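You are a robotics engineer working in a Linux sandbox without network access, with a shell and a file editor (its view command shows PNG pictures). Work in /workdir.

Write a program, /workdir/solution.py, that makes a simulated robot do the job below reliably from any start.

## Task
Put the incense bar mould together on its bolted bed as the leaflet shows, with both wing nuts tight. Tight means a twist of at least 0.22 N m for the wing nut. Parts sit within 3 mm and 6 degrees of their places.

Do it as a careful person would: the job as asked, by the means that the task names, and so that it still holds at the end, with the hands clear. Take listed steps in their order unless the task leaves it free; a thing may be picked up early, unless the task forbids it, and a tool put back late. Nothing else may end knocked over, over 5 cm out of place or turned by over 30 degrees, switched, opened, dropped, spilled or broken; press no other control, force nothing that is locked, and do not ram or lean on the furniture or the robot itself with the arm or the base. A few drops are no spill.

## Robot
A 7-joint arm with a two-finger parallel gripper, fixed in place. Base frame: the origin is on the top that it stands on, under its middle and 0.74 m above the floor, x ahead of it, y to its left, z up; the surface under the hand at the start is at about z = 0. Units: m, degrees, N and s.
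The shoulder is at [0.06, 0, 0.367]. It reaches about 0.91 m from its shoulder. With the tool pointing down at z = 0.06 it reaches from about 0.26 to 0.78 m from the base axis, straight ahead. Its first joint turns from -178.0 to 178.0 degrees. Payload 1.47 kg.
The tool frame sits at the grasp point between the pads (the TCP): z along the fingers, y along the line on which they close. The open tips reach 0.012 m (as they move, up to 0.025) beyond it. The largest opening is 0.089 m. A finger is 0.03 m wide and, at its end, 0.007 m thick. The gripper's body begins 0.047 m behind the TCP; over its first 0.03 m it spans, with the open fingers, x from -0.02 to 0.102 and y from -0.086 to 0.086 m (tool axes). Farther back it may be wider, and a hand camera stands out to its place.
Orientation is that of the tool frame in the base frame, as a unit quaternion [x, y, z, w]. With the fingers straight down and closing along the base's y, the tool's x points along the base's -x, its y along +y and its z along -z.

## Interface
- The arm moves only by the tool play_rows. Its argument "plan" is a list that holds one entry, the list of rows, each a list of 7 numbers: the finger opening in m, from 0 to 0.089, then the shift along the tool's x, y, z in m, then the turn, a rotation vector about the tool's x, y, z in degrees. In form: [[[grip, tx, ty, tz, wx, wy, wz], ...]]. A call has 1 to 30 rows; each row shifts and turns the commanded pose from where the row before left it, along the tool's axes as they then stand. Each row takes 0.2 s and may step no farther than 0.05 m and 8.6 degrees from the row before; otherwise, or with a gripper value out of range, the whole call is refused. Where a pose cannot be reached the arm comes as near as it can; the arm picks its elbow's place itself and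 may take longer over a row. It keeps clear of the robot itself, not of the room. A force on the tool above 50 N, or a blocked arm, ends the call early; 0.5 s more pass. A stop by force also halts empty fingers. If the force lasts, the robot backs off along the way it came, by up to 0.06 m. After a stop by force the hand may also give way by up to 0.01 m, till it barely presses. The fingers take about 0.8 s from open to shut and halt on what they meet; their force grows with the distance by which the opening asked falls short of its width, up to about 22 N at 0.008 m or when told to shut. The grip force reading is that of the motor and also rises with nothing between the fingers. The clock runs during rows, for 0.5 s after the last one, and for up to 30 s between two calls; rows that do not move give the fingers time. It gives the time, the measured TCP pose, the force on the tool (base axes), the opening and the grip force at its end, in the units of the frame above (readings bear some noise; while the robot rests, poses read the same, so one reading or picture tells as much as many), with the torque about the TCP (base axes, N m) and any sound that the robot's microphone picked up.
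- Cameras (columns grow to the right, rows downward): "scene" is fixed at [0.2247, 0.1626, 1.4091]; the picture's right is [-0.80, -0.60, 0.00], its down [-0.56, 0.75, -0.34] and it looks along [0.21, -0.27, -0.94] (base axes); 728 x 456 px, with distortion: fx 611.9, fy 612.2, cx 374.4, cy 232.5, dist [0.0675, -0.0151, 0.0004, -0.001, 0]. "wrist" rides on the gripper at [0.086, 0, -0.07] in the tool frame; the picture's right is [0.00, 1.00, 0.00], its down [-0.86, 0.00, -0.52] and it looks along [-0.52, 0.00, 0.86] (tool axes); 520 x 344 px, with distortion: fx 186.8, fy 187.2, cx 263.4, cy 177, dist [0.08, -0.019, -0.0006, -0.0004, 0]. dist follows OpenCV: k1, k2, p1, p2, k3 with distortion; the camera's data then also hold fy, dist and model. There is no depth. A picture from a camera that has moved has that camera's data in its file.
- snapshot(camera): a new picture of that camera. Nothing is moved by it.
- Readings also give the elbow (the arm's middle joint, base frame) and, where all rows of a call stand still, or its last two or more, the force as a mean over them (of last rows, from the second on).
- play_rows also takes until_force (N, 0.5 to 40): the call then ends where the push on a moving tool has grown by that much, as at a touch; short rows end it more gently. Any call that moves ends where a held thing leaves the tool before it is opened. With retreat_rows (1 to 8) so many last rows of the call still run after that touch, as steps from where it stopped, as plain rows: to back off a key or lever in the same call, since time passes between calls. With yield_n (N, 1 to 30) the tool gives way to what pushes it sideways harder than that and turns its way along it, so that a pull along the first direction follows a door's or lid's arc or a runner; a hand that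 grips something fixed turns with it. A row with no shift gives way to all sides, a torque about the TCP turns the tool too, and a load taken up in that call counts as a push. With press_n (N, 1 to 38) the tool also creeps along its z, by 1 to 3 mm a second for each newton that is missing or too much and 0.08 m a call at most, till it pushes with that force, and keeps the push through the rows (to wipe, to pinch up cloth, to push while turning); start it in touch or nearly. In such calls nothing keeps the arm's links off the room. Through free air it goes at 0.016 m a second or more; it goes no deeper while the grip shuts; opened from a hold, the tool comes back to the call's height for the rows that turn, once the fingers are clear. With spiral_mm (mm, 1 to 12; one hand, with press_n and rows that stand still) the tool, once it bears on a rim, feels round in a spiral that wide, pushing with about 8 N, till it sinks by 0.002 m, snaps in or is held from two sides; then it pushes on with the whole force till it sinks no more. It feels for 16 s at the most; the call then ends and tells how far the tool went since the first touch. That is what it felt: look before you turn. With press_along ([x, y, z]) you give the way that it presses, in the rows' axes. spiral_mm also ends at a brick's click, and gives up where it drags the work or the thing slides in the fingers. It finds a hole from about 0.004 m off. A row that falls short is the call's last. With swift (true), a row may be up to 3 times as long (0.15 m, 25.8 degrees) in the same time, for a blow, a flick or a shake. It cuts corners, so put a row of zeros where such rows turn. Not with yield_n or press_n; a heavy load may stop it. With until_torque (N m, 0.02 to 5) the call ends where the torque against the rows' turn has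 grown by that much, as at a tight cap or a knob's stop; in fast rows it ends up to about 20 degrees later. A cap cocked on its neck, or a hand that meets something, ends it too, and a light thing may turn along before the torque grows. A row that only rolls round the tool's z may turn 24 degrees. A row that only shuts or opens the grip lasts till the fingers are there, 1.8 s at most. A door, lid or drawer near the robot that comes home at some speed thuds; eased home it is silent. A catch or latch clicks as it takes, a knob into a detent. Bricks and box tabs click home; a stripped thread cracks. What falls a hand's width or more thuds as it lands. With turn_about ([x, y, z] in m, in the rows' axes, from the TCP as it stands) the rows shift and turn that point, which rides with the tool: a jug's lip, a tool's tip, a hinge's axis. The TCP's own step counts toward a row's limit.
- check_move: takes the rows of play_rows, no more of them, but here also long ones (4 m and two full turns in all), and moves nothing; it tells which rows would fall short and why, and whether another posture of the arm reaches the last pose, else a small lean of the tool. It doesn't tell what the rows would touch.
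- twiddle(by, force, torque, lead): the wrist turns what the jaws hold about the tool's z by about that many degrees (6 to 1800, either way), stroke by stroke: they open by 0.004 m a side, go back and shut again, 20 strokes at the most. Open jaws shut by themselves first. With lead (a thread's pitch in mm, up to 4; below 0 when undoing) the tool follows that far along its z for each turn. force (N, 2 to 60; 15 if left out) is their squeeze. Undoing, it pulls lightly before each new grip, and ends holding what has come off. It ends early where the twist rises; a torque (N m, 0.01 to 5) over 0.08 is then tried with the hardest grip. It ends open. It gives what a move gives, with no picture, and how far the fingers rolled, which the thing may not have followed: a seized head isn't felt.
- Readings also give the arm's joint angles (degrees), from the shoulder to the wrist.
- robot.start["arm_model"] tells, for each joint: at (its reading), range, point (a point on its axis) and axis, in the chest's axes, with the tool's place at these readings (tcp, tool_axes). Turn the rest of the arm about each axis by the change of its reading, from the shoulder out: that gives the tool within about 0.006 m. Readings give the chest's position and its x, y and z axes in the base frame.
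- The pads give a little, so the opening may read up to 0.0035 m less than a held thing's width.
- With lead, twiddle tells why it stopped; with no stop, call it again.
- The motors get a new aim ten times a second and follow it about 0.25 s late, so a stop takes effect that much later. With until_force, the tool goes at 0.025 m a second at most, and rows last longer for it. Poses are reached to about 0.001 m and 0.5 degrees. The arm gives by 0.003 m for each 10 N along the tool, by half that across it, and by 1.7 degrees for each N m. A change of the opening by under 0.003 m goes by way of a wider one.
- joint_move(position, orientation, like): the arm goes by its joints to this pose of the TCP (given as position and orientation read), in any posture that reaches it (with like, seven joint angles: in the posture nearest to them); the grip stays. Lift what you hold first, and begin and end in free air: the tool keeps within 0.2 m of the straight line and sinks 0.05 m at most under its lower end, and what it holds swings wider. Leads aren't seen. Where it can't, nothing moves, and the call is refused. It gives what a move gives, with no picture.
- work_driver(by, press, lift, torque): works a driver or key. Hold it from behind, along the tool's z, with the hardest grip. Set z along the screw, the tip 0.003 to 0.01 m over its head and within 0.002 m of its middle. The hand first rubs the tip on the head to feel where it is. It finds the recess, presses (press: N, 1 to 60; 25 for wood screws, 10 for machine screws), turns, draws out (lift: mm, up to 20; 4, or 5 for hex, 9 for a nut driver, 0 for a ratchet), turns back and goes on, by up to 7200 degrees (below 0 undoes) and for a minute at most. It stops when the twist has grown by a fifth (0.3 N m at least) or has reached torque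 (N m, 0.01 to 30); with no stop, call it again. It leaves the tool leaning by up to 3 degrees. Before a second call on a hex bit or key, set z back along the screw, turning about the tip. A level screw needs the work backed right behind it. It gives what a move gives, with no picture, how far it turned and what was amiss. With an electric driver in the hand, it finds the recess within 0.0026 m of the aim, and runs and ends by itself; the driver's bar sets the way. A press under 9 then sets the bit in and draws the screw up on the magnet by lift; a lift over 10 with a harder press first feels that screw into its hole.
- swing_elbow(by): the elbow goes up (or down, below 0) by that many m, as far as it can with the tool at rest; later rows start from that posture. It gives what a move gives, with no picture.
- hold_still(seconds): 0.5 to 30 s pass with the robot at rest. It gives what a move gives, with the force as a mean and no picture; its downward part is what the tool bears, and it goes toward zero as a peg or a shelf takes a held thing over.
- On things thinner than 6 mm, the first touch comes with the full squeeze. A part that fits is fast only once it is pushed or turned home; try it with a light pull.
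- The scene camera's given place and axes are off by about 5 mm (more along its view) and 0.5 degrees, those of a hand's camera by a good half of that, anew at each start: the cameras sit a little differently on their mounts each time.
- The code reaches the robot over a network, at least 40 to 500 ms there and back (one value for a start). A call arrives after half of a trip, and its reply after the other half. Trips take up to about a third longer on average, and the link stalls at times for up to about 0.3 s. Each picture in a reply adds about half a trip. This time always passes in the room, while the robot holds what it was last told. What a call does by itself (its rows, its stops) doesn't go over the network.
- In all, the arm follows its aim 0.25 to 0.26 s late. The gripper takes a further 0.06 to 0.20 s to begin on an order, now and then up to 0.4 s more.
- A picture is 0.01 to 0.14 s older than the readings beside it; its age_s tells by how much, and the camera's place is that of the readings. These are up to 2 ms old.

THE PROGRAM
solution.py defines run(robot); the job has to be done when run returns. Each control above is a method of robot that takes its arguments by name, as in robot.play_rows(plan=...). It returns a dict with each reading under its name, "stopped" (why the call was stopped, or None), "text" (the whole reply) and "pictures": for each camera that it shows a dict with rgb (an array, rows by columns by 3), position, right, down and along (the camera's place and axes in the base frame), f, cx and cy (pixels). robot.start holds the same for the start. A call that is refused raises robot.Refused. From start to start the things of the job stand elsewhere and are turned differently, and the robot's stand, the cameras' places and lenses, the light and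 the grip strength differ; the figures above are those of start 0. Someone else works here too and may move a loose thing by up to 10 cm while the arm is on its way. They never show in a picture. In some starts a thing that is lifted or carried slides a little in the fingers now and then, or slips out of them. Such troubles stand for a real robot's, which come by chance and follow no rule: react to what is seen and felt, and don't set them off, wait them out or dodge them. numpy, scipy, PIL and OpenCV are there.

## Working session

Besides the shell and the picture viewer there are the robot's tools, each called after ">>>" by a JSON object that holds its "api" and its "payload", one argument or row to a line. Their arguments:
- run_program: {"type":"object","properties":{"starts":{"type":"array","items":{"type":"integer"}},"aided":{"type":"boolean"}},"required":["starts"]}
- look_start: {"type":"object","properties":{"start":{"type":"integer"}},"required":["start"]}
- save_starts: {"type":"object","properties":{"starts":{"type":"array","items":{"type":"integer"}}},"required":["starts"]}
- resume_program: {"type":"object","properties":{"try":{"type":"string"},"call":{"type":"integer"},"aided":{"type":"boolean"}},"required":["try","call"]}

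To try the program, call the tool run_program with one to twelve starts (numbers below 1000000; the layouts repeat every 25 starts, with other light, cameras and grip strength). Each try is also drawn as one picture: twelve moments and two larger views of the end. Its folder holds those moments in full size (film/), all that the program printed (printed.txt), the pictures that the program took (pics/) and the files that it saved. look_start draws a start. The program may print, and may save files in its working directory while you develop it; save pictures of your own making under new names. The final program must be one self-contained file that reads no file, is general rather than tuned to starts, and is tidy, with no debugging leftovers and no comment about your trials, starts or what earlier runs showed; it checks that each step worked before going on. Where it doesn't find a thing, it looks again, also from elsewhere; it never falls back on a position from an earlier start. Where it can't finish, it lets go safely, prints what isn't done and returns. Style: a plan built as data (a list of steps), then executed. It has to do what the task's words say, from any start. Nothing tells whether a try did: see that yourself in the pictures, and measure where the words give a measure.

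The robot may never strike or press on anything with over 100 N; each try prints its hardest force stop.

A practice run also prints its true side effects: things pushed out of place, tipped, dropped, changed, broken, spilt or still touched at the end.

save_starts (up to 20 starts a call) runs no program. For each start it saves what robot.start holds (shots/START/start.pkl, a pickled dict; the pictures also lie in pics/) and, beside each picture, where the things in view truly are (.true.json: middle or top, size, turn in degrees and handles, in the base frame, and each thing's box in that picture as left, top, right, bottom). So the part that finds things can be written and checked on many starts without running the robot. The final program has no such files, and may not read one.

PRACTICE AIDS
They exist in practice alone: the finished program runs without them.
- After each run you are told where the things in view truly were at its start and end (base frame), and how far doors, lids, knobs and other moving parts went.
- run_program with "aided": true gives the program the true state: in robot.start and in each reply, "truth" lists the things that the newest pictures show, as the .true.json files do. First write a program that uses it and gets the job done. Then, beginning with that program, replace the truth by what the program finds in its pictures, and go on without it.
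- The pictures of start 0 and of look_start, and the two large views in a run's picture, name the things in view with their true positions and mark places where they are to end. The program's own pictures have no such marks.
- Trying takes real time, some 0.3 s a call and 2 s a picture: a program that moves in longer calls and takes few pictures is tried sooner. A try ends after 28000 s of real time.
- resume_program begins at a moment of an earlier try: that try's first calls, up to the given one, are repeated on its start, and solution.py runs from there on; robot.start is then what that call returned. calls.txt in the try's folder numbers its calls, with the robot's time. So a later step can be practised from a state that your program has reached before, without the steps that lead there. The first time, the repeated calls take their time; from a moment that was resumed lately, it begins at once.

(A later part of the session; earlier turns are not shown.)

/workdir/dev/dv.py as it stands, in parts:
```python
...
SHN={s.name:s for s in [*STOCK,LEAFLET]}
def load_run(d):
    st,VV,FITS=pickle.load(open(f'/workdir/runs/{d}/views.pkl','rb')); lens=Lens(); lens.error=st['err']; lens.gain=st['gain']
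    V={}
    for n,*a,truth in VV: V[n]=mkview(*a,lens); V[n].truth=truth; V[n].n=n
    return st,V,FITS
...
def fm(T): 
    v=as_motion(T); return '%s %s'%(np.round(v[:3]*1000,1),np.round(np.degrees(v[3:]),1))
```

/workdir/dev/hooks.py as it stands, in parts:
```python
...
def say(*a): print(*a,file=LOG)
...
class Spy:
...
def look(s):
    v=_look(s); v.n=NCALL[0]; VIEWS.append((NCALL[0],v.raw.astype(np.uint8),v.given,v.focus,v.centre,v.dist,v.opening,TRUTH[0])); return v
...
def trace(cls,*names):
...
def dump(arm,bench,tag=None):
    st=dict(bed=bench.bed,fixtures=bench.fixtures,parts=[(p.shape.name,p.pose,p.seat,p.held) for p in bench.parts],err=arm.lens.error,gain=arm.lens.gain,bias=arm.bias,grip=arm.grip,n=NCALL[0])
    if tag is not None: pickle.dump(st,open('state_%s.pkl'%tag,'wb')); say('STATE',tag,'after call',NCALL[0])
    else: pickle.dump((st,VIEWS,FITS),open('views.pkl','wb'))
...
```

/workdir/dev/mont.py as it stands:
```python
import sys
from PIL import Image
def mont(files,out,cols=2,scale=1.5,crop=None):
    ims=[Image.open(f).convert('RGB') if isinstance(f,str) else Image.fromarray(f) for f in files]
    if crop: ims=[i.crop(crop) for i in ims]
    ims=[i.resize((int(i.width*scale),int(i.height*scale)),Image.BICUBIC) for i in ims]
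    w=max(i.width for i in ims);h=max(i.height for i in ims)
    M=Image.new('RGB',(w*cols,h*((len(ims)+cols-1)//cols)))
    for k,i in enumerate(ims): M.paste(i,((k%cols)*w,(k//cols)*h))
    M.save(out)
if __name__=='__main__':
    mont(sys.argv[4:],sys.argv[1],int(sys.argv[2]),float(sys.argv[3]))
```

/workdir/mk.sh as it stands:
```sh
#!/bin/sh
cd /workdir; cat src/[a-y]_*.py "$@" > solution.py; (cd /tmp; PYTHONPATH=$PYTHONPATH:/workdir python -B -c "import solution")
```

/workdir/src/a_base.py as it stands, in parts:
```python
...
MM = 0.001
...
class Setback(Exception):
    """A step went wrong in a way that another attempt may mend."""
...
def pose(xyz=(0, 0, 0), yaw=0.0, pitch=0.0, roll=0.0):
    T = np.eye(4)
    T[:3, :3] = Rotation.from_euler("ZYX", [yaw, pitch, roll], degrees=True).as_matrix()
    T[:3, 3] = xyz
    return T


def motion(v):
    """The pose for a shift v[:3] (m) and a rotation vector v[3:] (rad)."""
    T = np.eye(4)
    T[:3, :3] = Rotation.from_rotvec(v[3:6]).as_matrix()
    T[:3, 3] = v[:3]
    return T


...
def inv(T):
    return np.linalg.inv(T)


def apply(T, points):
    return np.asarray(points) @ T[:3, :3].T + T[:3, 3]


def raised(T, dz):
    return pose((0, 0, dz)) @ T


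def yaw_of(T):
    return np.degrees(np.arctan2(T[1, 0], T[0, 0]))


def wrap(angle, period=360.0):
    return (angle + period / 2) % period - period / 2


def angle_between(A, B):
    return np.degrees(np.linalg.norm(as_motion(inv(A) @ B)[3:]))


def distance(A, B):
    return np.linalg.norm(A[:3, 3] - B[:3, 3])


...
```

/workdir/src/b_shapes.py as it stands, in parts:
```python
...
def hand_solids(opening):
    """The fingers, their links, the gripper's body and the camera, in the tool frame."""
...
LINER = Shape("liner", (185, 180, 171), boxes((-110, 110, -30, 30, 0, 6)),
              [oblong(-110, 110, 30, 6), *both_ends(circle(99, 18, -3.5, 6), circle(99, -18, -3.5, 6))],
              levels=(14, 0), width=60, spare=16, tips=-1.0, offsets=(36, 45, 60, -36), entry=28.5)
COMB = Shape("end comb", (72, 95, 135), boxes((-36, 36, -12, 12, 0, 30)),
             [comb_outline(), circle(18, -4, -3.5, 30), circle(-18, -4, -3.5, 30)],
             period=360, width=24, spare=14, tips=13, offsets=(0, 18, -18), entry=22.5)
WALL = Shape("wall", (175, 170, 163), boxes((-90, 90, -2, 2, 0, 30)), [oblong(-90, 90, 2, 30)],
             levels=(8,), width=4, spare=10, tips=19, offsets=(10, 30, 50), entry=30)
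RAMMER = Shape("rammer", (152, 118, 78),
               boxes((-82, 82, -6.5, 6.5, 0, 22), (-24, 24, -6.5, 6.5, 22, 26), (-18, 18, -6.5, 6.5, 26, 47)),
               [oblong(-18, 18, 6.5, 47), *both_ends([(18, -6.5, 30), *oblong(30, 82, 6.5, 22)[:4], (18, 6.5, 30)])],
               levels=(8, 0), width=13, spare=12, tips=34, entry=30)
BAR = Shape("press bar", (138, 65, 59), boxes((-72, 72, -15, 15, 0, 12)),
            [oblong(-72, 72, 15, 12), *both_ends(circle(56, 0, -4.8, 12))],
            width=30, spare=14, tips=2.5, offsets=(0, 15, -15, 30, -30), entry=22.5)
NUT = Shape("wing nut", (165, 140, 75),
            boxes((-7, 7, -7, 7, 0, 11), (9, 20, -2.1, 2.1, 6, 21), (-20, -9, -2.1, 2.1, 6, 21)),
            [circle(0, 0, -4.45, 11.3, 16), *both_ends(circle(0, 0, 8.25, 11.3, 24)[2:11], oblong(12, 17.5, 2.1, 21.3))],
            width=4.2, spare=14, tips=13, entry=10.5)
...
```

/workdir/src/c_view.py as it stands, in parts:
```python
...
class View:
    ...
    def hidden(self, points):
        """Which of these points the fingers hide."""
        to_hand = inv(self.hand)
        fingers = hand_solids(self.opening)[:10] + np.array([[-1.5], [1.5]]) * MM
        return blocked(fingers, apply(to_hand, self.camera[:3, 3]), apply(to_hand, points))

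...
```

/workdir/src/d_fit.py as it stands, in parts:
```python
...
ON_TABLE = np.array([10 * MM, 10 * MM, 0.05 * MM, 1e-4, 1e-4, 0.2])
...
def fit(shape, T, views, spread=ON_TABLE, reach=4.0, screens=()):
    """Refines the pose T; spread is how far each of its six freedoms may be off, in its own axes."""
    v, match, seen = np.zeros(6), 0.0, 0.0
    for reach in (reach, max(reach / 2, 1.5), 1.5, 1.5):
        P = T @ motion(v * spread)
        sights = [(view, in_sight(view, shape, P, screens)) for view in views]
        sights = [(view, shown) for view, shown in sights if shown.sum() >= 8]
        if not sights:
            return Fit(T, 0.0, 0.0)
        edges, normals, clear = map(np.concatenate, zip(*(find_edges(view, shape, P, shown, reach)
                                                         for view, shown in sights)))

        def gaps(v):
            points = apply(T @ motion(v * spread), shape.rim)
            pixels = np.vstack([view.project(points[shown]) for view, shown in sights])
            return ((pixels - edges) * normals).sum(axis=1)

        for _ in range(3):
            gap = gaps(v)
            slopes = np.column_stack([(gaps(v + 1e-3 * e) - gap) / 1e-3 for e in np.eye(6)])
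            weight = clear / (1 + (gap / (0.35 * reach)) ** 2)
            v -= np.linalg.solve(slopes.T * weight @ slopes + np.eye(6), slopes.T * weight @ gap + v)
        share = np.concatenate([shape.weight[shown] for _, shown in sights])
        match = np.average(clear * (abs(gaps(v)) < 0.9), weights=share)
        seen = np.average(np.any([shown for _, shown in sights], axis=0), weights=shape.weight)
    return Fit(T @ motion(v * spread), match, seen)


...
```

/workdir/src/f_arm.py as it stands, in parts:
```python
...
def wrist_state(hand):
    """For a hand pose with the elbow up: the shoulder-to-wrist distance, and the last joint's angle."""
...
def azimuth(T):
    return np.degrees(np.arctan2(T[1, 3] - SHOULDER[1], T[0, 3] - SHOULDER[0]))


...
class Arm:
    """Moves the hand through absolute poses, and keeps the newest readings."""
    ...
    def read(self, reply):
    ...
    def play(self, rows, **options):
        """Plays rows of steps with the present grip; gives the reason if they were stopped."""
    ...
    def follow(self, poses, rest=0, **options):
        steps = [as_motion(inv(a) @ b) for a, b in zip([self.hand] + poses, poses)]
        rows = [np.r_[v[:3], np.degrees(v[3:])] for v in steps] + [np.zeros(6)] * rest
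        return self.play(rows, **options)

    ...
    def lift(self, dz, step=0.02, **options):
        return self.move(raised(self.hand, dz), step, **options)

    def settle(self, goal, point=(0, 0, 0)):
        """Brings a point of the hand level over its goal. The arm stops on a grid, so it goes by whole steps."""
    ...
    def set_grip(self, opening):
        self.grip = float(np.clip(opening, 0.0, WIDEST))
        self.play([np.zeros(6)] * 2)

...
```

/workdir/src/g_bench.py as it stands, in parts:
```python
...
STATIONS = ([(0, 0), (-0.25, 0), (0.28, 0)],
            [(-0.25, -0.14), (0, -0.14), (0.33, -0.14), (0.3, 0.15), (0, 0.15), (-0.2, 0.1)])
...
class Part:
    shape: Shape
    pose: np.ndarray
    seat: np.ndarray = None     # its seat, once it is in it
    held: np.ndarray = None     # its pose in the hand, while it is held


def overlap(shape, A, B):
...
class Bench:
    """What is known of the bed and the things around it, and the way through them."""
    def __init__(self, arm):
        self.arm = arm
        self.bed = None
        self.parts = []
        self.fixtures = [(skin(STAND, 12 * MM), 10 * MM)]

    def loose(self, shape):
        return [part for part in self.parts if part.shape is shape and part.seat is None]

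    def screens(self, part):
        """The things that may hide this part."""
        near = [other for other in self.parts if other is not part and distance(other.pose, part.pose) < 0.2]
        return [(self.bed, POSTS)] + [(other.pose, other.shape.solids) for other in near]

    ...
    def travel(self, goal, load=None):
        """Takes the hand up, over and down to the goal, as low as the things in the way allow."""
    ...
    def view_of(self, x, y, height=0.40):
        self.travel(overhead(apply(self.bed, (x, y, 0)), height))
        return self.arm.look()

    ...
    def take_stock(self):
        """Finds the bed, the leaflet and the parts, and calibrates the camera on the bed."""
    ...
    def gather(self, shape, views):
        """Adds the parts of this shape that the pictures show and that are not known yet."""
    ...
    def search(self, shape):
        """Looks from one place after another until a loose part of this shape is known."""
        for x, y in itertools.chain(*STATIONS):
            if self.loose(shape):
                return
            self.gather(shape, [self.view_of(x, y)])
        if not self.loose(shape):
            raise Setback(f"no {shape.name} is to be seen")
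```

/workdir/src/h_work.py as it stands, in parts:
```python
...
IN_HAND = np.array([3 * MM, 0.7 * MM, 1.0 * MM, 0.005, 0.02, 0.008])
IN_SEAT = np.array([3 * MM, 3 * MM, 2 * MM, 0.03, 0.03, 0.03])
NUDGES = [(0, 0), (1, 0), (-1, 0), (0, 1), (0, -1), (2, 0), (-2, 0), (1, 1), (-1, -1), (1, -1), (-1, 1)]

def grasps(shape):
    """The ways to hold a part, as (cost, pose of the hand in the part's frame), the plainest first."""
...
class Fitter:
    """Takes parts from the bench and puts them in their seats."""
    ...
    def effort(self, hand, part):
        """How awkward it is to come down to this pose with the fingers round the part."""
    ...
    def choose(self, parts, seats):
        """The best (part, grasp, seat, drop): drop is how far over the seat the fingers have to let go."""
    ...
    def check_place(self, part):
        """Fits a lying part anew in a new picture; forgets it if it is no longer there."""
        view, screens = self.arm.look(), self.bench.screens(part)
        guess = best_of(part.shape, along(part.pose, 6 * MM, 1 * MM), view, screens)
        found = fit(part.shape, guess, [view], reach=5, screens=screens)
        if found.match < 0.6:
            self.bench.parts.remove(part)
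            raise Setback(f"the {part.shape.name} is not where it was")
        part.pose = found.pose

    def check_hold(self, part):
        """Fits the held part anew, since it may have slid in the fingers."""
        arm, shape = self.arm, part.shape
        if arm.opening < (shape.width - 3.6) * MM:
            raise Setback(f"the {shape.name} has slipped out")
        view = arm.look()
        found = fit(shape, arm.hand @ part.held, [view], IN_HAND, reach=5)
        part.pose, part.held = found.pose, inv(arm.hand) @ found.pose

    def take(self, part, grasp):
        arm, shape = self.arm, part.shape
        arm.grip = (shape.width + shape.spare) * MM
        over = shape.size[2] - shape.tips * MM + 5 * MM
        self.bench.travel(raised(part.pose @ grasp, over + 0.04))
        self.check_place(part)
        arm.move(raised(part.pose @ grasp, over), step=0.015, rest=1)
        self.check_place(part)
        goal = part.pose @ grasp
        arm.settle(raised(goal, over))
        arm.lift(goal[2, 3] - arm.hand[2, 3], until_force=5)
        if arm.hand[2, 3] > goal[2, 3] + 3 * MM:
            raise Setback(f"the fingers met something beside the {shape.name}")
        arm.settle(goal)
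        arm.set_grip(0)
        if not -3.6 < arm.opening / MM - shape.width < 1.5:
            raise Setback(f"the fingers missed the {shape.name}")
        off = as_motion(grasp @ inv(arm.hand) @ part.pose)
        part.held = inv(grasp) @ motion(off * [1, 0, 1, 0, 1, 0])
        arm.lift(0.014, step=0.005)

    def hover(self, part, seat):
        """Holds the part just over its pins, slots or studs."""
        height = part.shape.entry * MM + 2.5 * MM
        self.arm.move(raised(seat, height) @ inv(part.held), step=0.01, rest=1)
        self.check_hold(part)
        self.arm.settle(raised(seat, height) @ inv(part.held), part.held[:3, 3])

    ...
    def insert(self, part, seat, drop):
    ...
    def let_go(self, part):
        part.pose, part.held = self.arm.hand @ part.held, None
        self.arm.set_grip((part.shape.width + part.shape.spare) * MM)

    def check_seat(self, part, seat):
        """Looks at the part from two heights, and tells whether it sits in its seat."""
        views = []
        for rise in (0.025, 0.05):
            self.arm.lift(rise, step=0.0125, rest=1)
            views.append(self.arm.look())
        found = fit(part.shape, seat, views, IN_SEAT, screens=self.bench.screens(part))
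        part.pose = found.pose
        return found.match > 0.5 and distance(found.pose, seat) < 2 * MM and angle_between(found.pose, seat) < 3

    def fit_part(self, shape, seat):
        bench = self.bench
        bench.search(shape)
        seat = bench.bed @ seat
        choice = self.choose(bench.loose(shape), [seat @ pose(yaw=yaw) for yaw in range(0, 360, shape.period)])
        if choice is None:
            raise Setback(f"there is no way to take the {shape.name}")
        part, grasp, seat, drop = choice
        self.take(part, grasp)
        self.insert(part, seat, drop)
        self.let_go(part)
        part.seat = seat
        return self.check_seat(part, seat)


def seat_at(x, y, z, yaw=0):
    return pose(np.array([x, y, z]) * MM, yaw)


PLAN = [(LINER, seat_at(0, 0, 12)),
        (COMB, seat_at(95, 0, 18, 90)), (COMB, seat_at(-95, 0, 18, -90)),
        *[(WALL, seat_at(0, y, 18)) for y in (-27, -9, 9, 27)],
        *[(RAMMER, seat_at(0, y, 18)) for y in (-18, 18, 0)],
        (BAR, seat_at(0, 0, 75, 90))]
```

View /tmp/m.png

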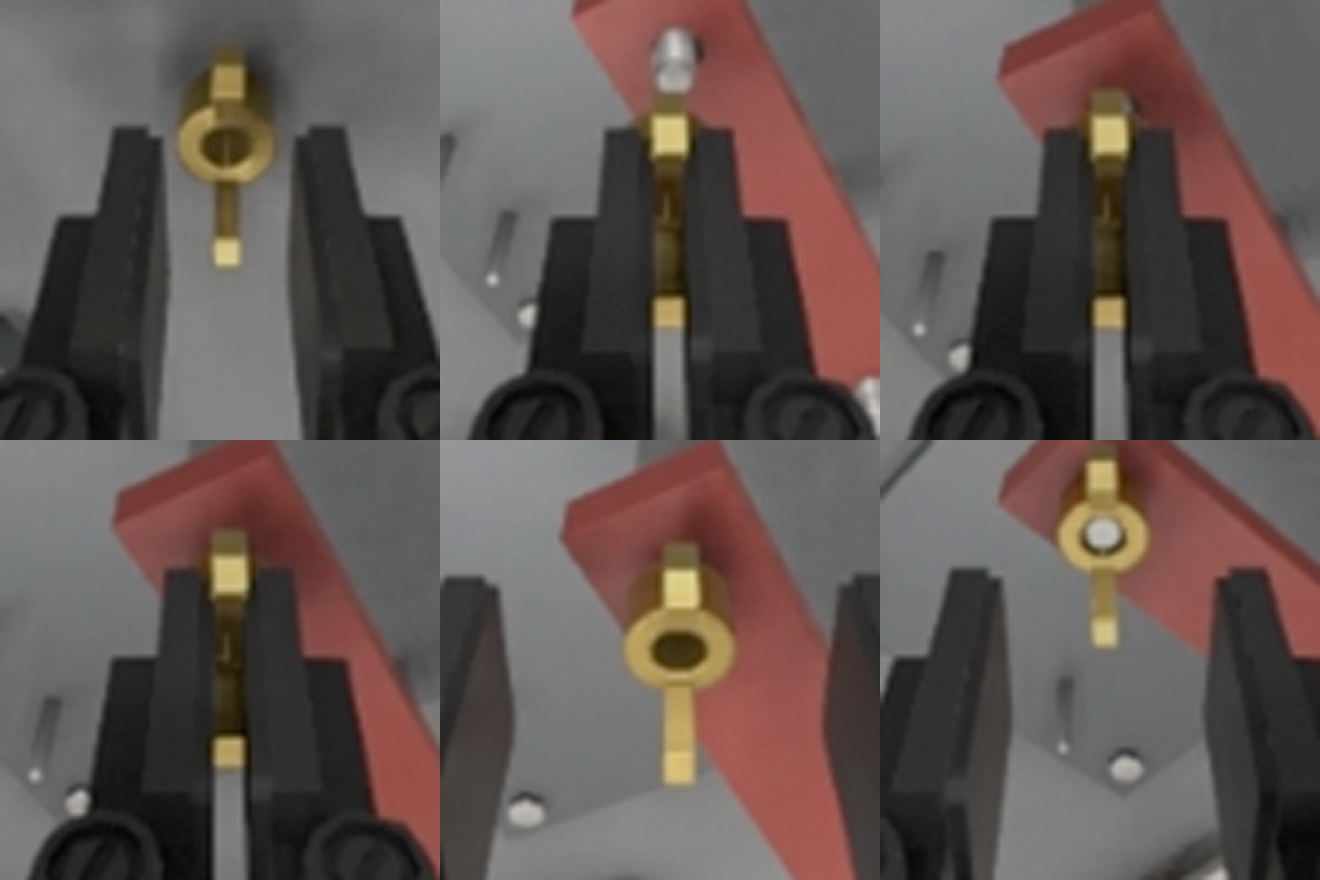

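```bash
cd /workdir && python - <<'E'
import re
def sub(path,a,b):
    s=open(path).read(); assert s.count(a)==1,(path,a,s.count(a)); open(path,'w').write(s.replace(a,b))
# swell
sub('src/d_fit.py','''    """Refines the pose T; spread is how far each of its six freedoms may be off, in its own axes."""
    v, match, seen = np.zeros(6), 0.0, 0.0
    for reach in (reach, max(reach / 2, 1.5), 1.5, 1.5):
        P = T @ motion(v * spread)''','''    """Refines the pose T; spread is how far each of its six freedoms may be off, in its own axes.

    A seventh freedom is by how many pixels blur makes the whole outline swell or shrink.
    """
    v, match, seen = np.zeros(7), 0.0, 0.0
    spread = np.r_[spread, 0.4]
    for reach in (reach, max(reach / 2, 1.5), 1.5, 1.5):
        P = T @ motion(v * spread)''')
sub('src/d_fit.py','return ((pixels - edges) * normals).sum(axis=1)','return ((pixels - edges) * normals).sum(axis=1) - v[6] * spread[6]')
sub('src/d_fit.py','for e in np.eye(6)])','for e in np.eye(7)])')
sub('src/d_fit.py','slopes + np.eye(6),','slopes + np.eye(7),')
sub('src/c_view.py','''        fingers = hand_solids(self.opening)[:10] + np.array([[-1.5], [1.5]]) * MM
''','''        fingers = hand_solids(self.opening + 3.5 * MM)[:10] + np.array([[-1.5], [1.5]]) * MM
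''')
sub('src/g_bench.py','''    held: np.ndarray = None     # its pose in the hand, while it is held
''','''    held: np.ndarray = None     # its pose in the hand, while it is held
    gripped: np.ndarray = None  # the same, when the fingers shut
''')
sub('src/h_work.py','found = fit(shape, arm.hand @ part.held, [view], IN_HAND, reach=5)','found = fit(shape, arm.hand @ part.gripped, [view], IN_HAND, reach=5)')
sub('src/h_work.py','part.held = inv(grasp) @ motion','part.held = part.gripped = inv(grasp) @ motion')
E
cat > dev/t18.py <<'E'
exec(open('/workdir/dev/dv.py').read())
st,V,FITS=load_run(sys.argv[1]); G=None
for fn,name,vs,T,P,m,s in FITS:
    if fn=='check_place': G=None; continue
    if fn=='check_hold':
        if G is None: G=inv(V[vs[0]].hand)@T
        T=V[vs[0]].hand@G
    f=fit(SHN[name],T,[V[n] for n in vs],{'check_hold':IN_HAND,'check_seat':IN_SEAT}.get(fn,ON_TABLE),reach=5)
    print(fn,name,vs,'%.2f->%.2f s%.2f'%(m,f.match,f.seen),fm(inv(T)@f.pose))
E
python dev/t18.py 011_start5;  python dev/t18.py 013_start5
```

```text
check_hold liner [34] 0.99->0.97 s0.62 [-0.3 -0.2 -0.3] [-0.   0.3 -0.2]
check_hold liner [36] 0.97->0.97 s0.62 [-0.3 -0.2 -0.3] [-0.   0.3 -0.2]
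check_hold liner [44] 0.93->0.97 s0.63 [-0.4 -0.2 -0.4] [ 0.   0.2 -0.2]
check_seat liner [51, 53] 0.99->0.90 s1.00 [ 0.9 -0.7  0.2] [0.  0.1 0. ]
check_hold end comb [68] 0.82->0.76 s0.99 [ 0.4  0.3 -0.6] [-0.   0.6 -0.1]
check_hold end comb [70] 0.86->0.79 s0.99 [ 0.4  0.3 -0.5] [-0.   0.6 -0.1]
check_seat end comb [78, 80] 0.97->0.97 s1.00 [-0.1  0.5 -0.5] [ 0.3  0.8 -0.1]
check_hold end comb [92] 0.79->0.78 s0.94 [-1.  -0.4 -0.8] [ 0.1 -0.3 -0.2]
check_hold end comb [94] 0.78->0.78 s0.94 [-0.9 -0.4 -0.8] [ 0.1 -0.3 -0.2]
check_seat end comb [100, 102] 0.95->0.95 s1.00 [-0.6  0.6 -0.4] [ 0.5 -0.4 -0.2]
check_hold wall [114] 0.68->0.71 s0.47 [-0.2  0.5  0.1] [-0.   0.2 -0.4]
check_hold wall [116] 0.76->0.75 s0.55 [-0.6  0.3 -0.1] [-0.  -0.3 -0. ]
check_seat wall [124, 126] 1.00->1.00 s1.00 [-0.3  0.2 -0.2] [-0.   0.4  0.3]
check_hold wall [142] 0.75->0.76 s0.56 [ 0.1  0.4 -0.1] [-0.  -0.3 -0. ]
check_hold wall [144] 0.82->0.77 s0.63 [ 0.   0.3 -0.1] [-0.  -0.2 -0.1]
check_seat wall [154, 156] 1.00->1.00 s1.00 [ 0.2  0.8 -0.6] [-0.1  0.4  0. ]
check_hold wall [169] 0.77->0.77 s0.56 [-0.   0.4 -0.1] [-0.  -0.3 -0. ]
check_hold wall [171] 0.81->0.81 s0.56 [-0.   0.4 -0.1] [-0.  -0.3 -0. ]
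check_seat wall [180, 182] 0.97->0.98 s1.00 [ 1.4  1.  -0.1] [-0.2  0.6 -0.1]
check_hold wall [194] 0.79->0.76 s0.54 [0.1 0.3 0.1] [-0.   0.2  0.2]
check_hold wall [196] 0.77->0.77 s0.48 [-0.5  0.4 -0. ] [-0.  -0.2  0. ]
check_hold wall [200] 0.80->0.79 s0.48 [-0.4  0.4 -0. ] [-0.  -0.2  0.1]
check_hold wall [206] 0.79->0.78 s0.48 [-0.4  0.4 -0. ] [-0.  -0.2  0.1]
check_seat wall [217, 219] 0.71->0.78 s1.00 [ 0.6  1.3 -0.5] [-0.2  0.  -0.2]
check_hold rammer [233] 0.79->0.74 s0.68 [-0.3  0.2 -0.5] [-0.1 -0.2 -0.1]
check_hold rammer [235] 0.74->0.71 s0.68 [-0.3  0.2 -0.5] [-0.1 -0.2 -0.1]
check_seat rammer [246, 248] 0.78->0.71 s0.93 [ 0.8  1.1 -0.3] [ 1.5 -0.3 -0. ]
check_hold rammer [266] 0.60->0.58 s0.69 [-0.5  0.4 -0.7] [-0.1 -0.3 -0.1]
check_hold rammer [268] 0.56->0.68 s0.70 [-0.5  0.2 -0.7] [-0.1 -0.5 -0.1]
check_hold rammer [278] 0.72->0.67 s0.69 [-0.   0.1 -0.5] [-0.1 -0.7 -0. ]
check_hold rammer [284] 0.63->0.54 s0.68 [ 0.7  0.1 -0.5] [-0.1 -0.4  0. ]
check_seat rammer [292, 294] 0.88->0.79 s0.88 [-1.3 -1.  -0.6] [-0.4 -0.5 -0. ]
check_hold rammer [307] 0.76->0.76 s0.67 [-0.1  0.4 -0.4] [-0.1 -0.2 -0.1]
check_hold rammer [309] 0.82->0.74 s0.67 [ 0.   0.4 -0.5] [-0.  -0.6 -0.1]
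check_seat rammer [318, 320] 0.67->0.72 s0.90 [-0.2  1.9 -0.1] [ 1.6 -0.5  0.2]
check_hold press bar [333] 0.97->0.91 s1.00 [-0.   0.4 -0.5] [-0.   0.2 -0. ]
check_hold press bar [335] 0.90->0.89 s1.00 [-0.   0.4 -0.5] [-0.   0.1 -0. ]
check_seat press bar [345, 347] 0.87->0.91 s1.00 [0.9 1.2 1.2] [ 0.   0.3 -0.3]
check_hold press bar [33] 0.97->0.93 s0.93 [ 0.1  0.5 -0.6] [-0.   0.2 -0.1]
check_hold press bar [35] 0.97->0.92 s0.93 [ 0.   0.5 -0.5] [-0.   0.2 -0.1]
check_seat press bar [41, 43] 0.95->0.87 s1.00 [-0.6 -0.4  1.4] [0.3 0.5 0. ]
check_hold wing nut [52] 0.35->0.64 s0.39 [-0.8  0.5 -0.2] [-0.   0.3 -0. ]
check_hold wing nut [54] 0.51->0.64 s0.39 [-0.8  0.5 -0.2] [-0.   0.2 -0. ]
check_hold wing nut [118] 0.45->0.63 s0.39 [-0.7  0.5 -0.1] [-0.   0.1  0.1]
check_hold wing nut [120] 0.53->0.65 s0.39 [-0.7  0.5 -0.1] [-0.  -0.   0.1]
```

```bash
cd /workdir && python - <<'E'
def sub(path,a,b):
    s=open(path).read(); assert s.count(a)==1,(path,a,s.count(a)); open(path,'w').write(s.replace(a,b))
s=open('src/h_work.py').read()
s=s[:s.index('    def check_seat(self')]
s+='''    def check_seat(self, part, seat):
        """Looks at the part from two heights, and tells whether it sits in its seat."""
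        views = []
        for rise in (0.025, 0.05):
            self.arm.lift(rise, step=0.0125, rest=1)
            views.append(self.arm.look())
        found = fit(part.shape, seat, views, IN_SEAT, screens=self.bench.screens(part))
        part.pose = found.pose
        return found.match > 0.5 and distance(found.pose, seat) < 2.8 * MM and angle_between(found.pose, seat) < 4

    def fit_part(self, shape, seat):
        bench = self.bench
        bench.search(shape)
        seat = bench.bed @ seat
        choice = self.choose(bench.loose(shape), [seat @ pose(yaw=yaw) for yaw in range(0, 360, shape.period)])
        if choice is None:
            raise Setback(f"there is no way to take the {shape.name}")
        part, grasp, seat, drop = choice
        self.take(part, grasp)
        self.insert(part, seat, drop)
        self.let_go(part)
        part.seat = seat
        return self.check_seat(part, seat)

    # wing nuts

    def half_turn(self, start, step):
        """Turns the hand clockwise from this pose, following the thread; tells whether the twist stopped it."""
        turns = np.arange(step, 180.1, step)
        poses = [start @ pose((0, 0, PITCH * turn / 360), turn) for turn in turns]
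        return self.arm.follow(poses, until_torque=0.15)

    def start_nut(self, part, seat):
        """Sets the held nut on its stud and starts the thread; a light pull tells that it has caught."""
        arm = self.arm
        self.bench.travel(raised(seat, 0.03) @ inv(part.held), part)
        self.check_hold(part)
        for nudge in NUDGES:
            self.hover(part, seat @ pose(np.r_[nudge, 0] * MM))
            arm.lift(-8 * MM, step=2 * MM, until_force=4)
            arm.play([[0, 0, 0, 0, 0, 15]] * 12, press_n=5)
            if arm.lift(5 * MM, step=1 * MM, until_force=5) and arm.opening > 1 * MM:
                return
            self.bench.travel(raised(seat, 0.02) @ inv(part.held), part)
        raise Setback("the wing nut does not catch its thread")

    def regrip(self, start):
        """Opens the fingers wider than the wings, turns back to this pose and shuts them again."""
        arm = self.arm
        arm.grip = 0.05
        turn = wrap(yaw_of(inv(arm.hand) @ start) + 200) - 200
        back = [start @ pose(yaw=-turn * k / 8) for k in range(7, -1, -1)]
        arm.follow([arm.hand] + back, rest=1)
        if distance(arm.hand, start) > 1.2 * MM:
            arm.settle(start)
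        arm.set_grip(0)
        if not 1 * MM < arm.opening < 7 * MM:
            raise Setback("the fingers missed the wings")

    def tighten(self):
        """Turns on by small steps; tells whether the twist has reached its mark."""
        arm = self.arm
        for count in range(14):
            arm.play([[0, 0, 0, 0, 0, 4], np.zeros(6), np.zeros(6)])
            twist = arm.reply["ft_torque"][2]
            if twist > TWIST:
                return True
            if count >= 2 and twist < 0.12:
                break
        return False

    def fit_nut(self, shape, seat):
        arm, bench = self.arm, self.bench
        bench.search(shape)
        seat = bench.bed @ seat
        seat = pose(seat[:3, 3], azimuth(seat) + 90)
        ways = [(self.effort(part.pose @ grasp, part), k, part, grasp)
                for part in bench.loose(shape) for k, (_, grasp) in enumerate(grasps(shape)[:2])]
        cost, _, part, grasp = min(ways, key=lambda way: way[:2])
        if cost == np.inf:
            raise Setback(f"there is no way to take the {shape.name}")
        if wrist_state(seat @ grasp)[1] > 0:
            seat = seat @ pose(yaw=180)
        self.take(part, grasp)
        self.start_nut(part, seat)
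        part.seat, part.held, part.pose = seat, None, seat
        for stroke in range(1, 18):
            height = max(THREAD - PITCH * stroke / 2, 0)
            start = raised(seat, height) @ grasp
            self.regrip(start)
            if self.half_turn(start, 22.5 if height > 2 * MM else 12) and self.tighten():
                break
        else:
            raise Setback("the wing nut does not come tight")
        seat = pose(seat[:3, 3], yaw_of(arm.hand))
        arm.set_grip(0.03)
        return self.check_seat(part, seat)


def seat_at(x, y, z, yaw=0):
    return pose(np.array([x, y, z]) * MM, yaw)


PLAN = [(Fitter.fit_part, LINER, seat_at(0, 0, 12)),
        (Fitter.fit_part, COMB, seat_at(95, 0, 18, 90)),
        (Fitter.fit_part, COMB, seat_at(-95, 0, 18, -90)),
        *[(Fitter.fit_part, WALL, seat_at(0, y, 18)) for y in (-27, -9, 9, 27)],
        *[(Fitter.fit_part, RAMMER, seat_at(0, y, 18)) for y in (-18, 18, 0)],
        (Fitter.fit_part, BAR, seat_at(0, 0, 75.7, 90)),
        *[(Fitter.fit_nut, NUT, seat_at(0, y, 87.7)) for y in (56, -56)]]


'''
s=s.replace('''NUDGES =''','''PITCH = 1.25 * MM
THREAD = 8.3 * MM       # how far a nut runs down its stud
TWIST = 0.55            # N m; the reading includes some friction, so it is well over what counts as tight
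NUDGES =''')
open('src/h_work.py','w').write(s)
sub('src/h_work.py','''            self.bench.parts.remove(part)
            raise Setback(f"the {part.shape.name} is not where it was")''','''            self.bench.lose(part)
            raise Setback(f"the {part.shape.name} is not where it was")''')
sub('src/h_work.py','found.match < 0.6','found.match < 0.5')
sub('src/h_work.py','''            raise Setback(f"the {shape.name} has slipped out")''','''            self.bench.lose(part)
            raise Setback(f"the {shape.name} has slipped out")''')
sub('src/h_work.py','''        arm.lift(0.014, step=0.005)
''','''        arm.lift(0.014, step=0.005)
''')
sub('src/g_bench.py','''        self.parts = []
''','''        self.parts = []
        self.lost = []          # parts that are no longer where they were
''')
sub('src/g_bench.py','''    def screens(self''','''    def lose(self, part):
        self.parts.remove(part)
        self.lost.append(part)

    def screens(self''')
sub('src/g_bench.py','''        for x, y in itertools.chain(*STATIONS):
''','''        while self.lost:
            part = self.lost.pop()
            self.gather(part.shape, [self.view_of(*apply(inv(self.bed), part.pose[:3, 3])[:2], 0.32)])
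        for x, y in itertools.chain(*STATIONS):
''')
E
cat > dev/tail1.py <<'E'
trace(Fitter,'choose','take','insert','lower','let_go','check_seat','start_nut','tighten')
TN={'liner':'mould liner','wall':'mould wall'}
def true_of(part):
    c=apply(part.pose,[0,0,part.shape.size[2]/2]); ts=[t for t in TRUTH[0] or [] if t['name']==TN.get(part.shape.name,part.shape.name)]
    if not ts: return ''
    t=min(ts,key=lambda t:np.linalg.norm(t['centre']-c))
    return 'TRUE-belief %s tilt %s (belief %.1f)'%(np.round(part.pose[:3,:3].T@(t['centre']-c)*1000,1),t.get('tilt'),np.degrees(np.arccos(min(1,part.pose[2,2]))))
def after(name):
    g=getattr(Fitter,name)
    def f(s,part,*a):
        r=g(s,part,*a); say('   ',name,true_of(part)); return r
    setattr(Fitter,name,f)
after('check_hold'); after('check_seat')
def run(robot):
    arm=Arm(Spy(robot)); bench=Bench(arm); fitter=Fitter(arm,bench); res=[]
    try:
        bench.take_stock(); say('STOCK',[(p.shape.name,np.round(p.pose[:3,3]*1000),round(yaw_of(p.pose))) for p in bench.parts])
        for k,(act,shape,seat) in enumerate(PLAN):
            for attempt in range(3):
                say('STEP',k,shape.name)
                try:
                    r=act(fitter,shape,seat)
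                    if not r: print(k,shape.name,'not seated')
                    break
                except Setback as e:
                    print(k,e); say('SETBACK',e)
                    arm.look()
                    held=[p for p in bench.parts if p.held is not None]
                    if held and arm.opening<(held[0].shape.width-3.6)*MM:
                        print('  lost'); held[0].pose=arm.hand@held[0].held; bench.lose(held[0])
                    elif held: return
                    if arm.grip==0: arm.set_grip(arm.opening+.01)
                    arm.lift(.04)
        arm.lift(.05)
    except Exception: traceback.print_exc()
    finally: dump(arm,bench)
E
./mk.sh dev/hooks.py dev/tail1.py
```

```text
(no output)
```

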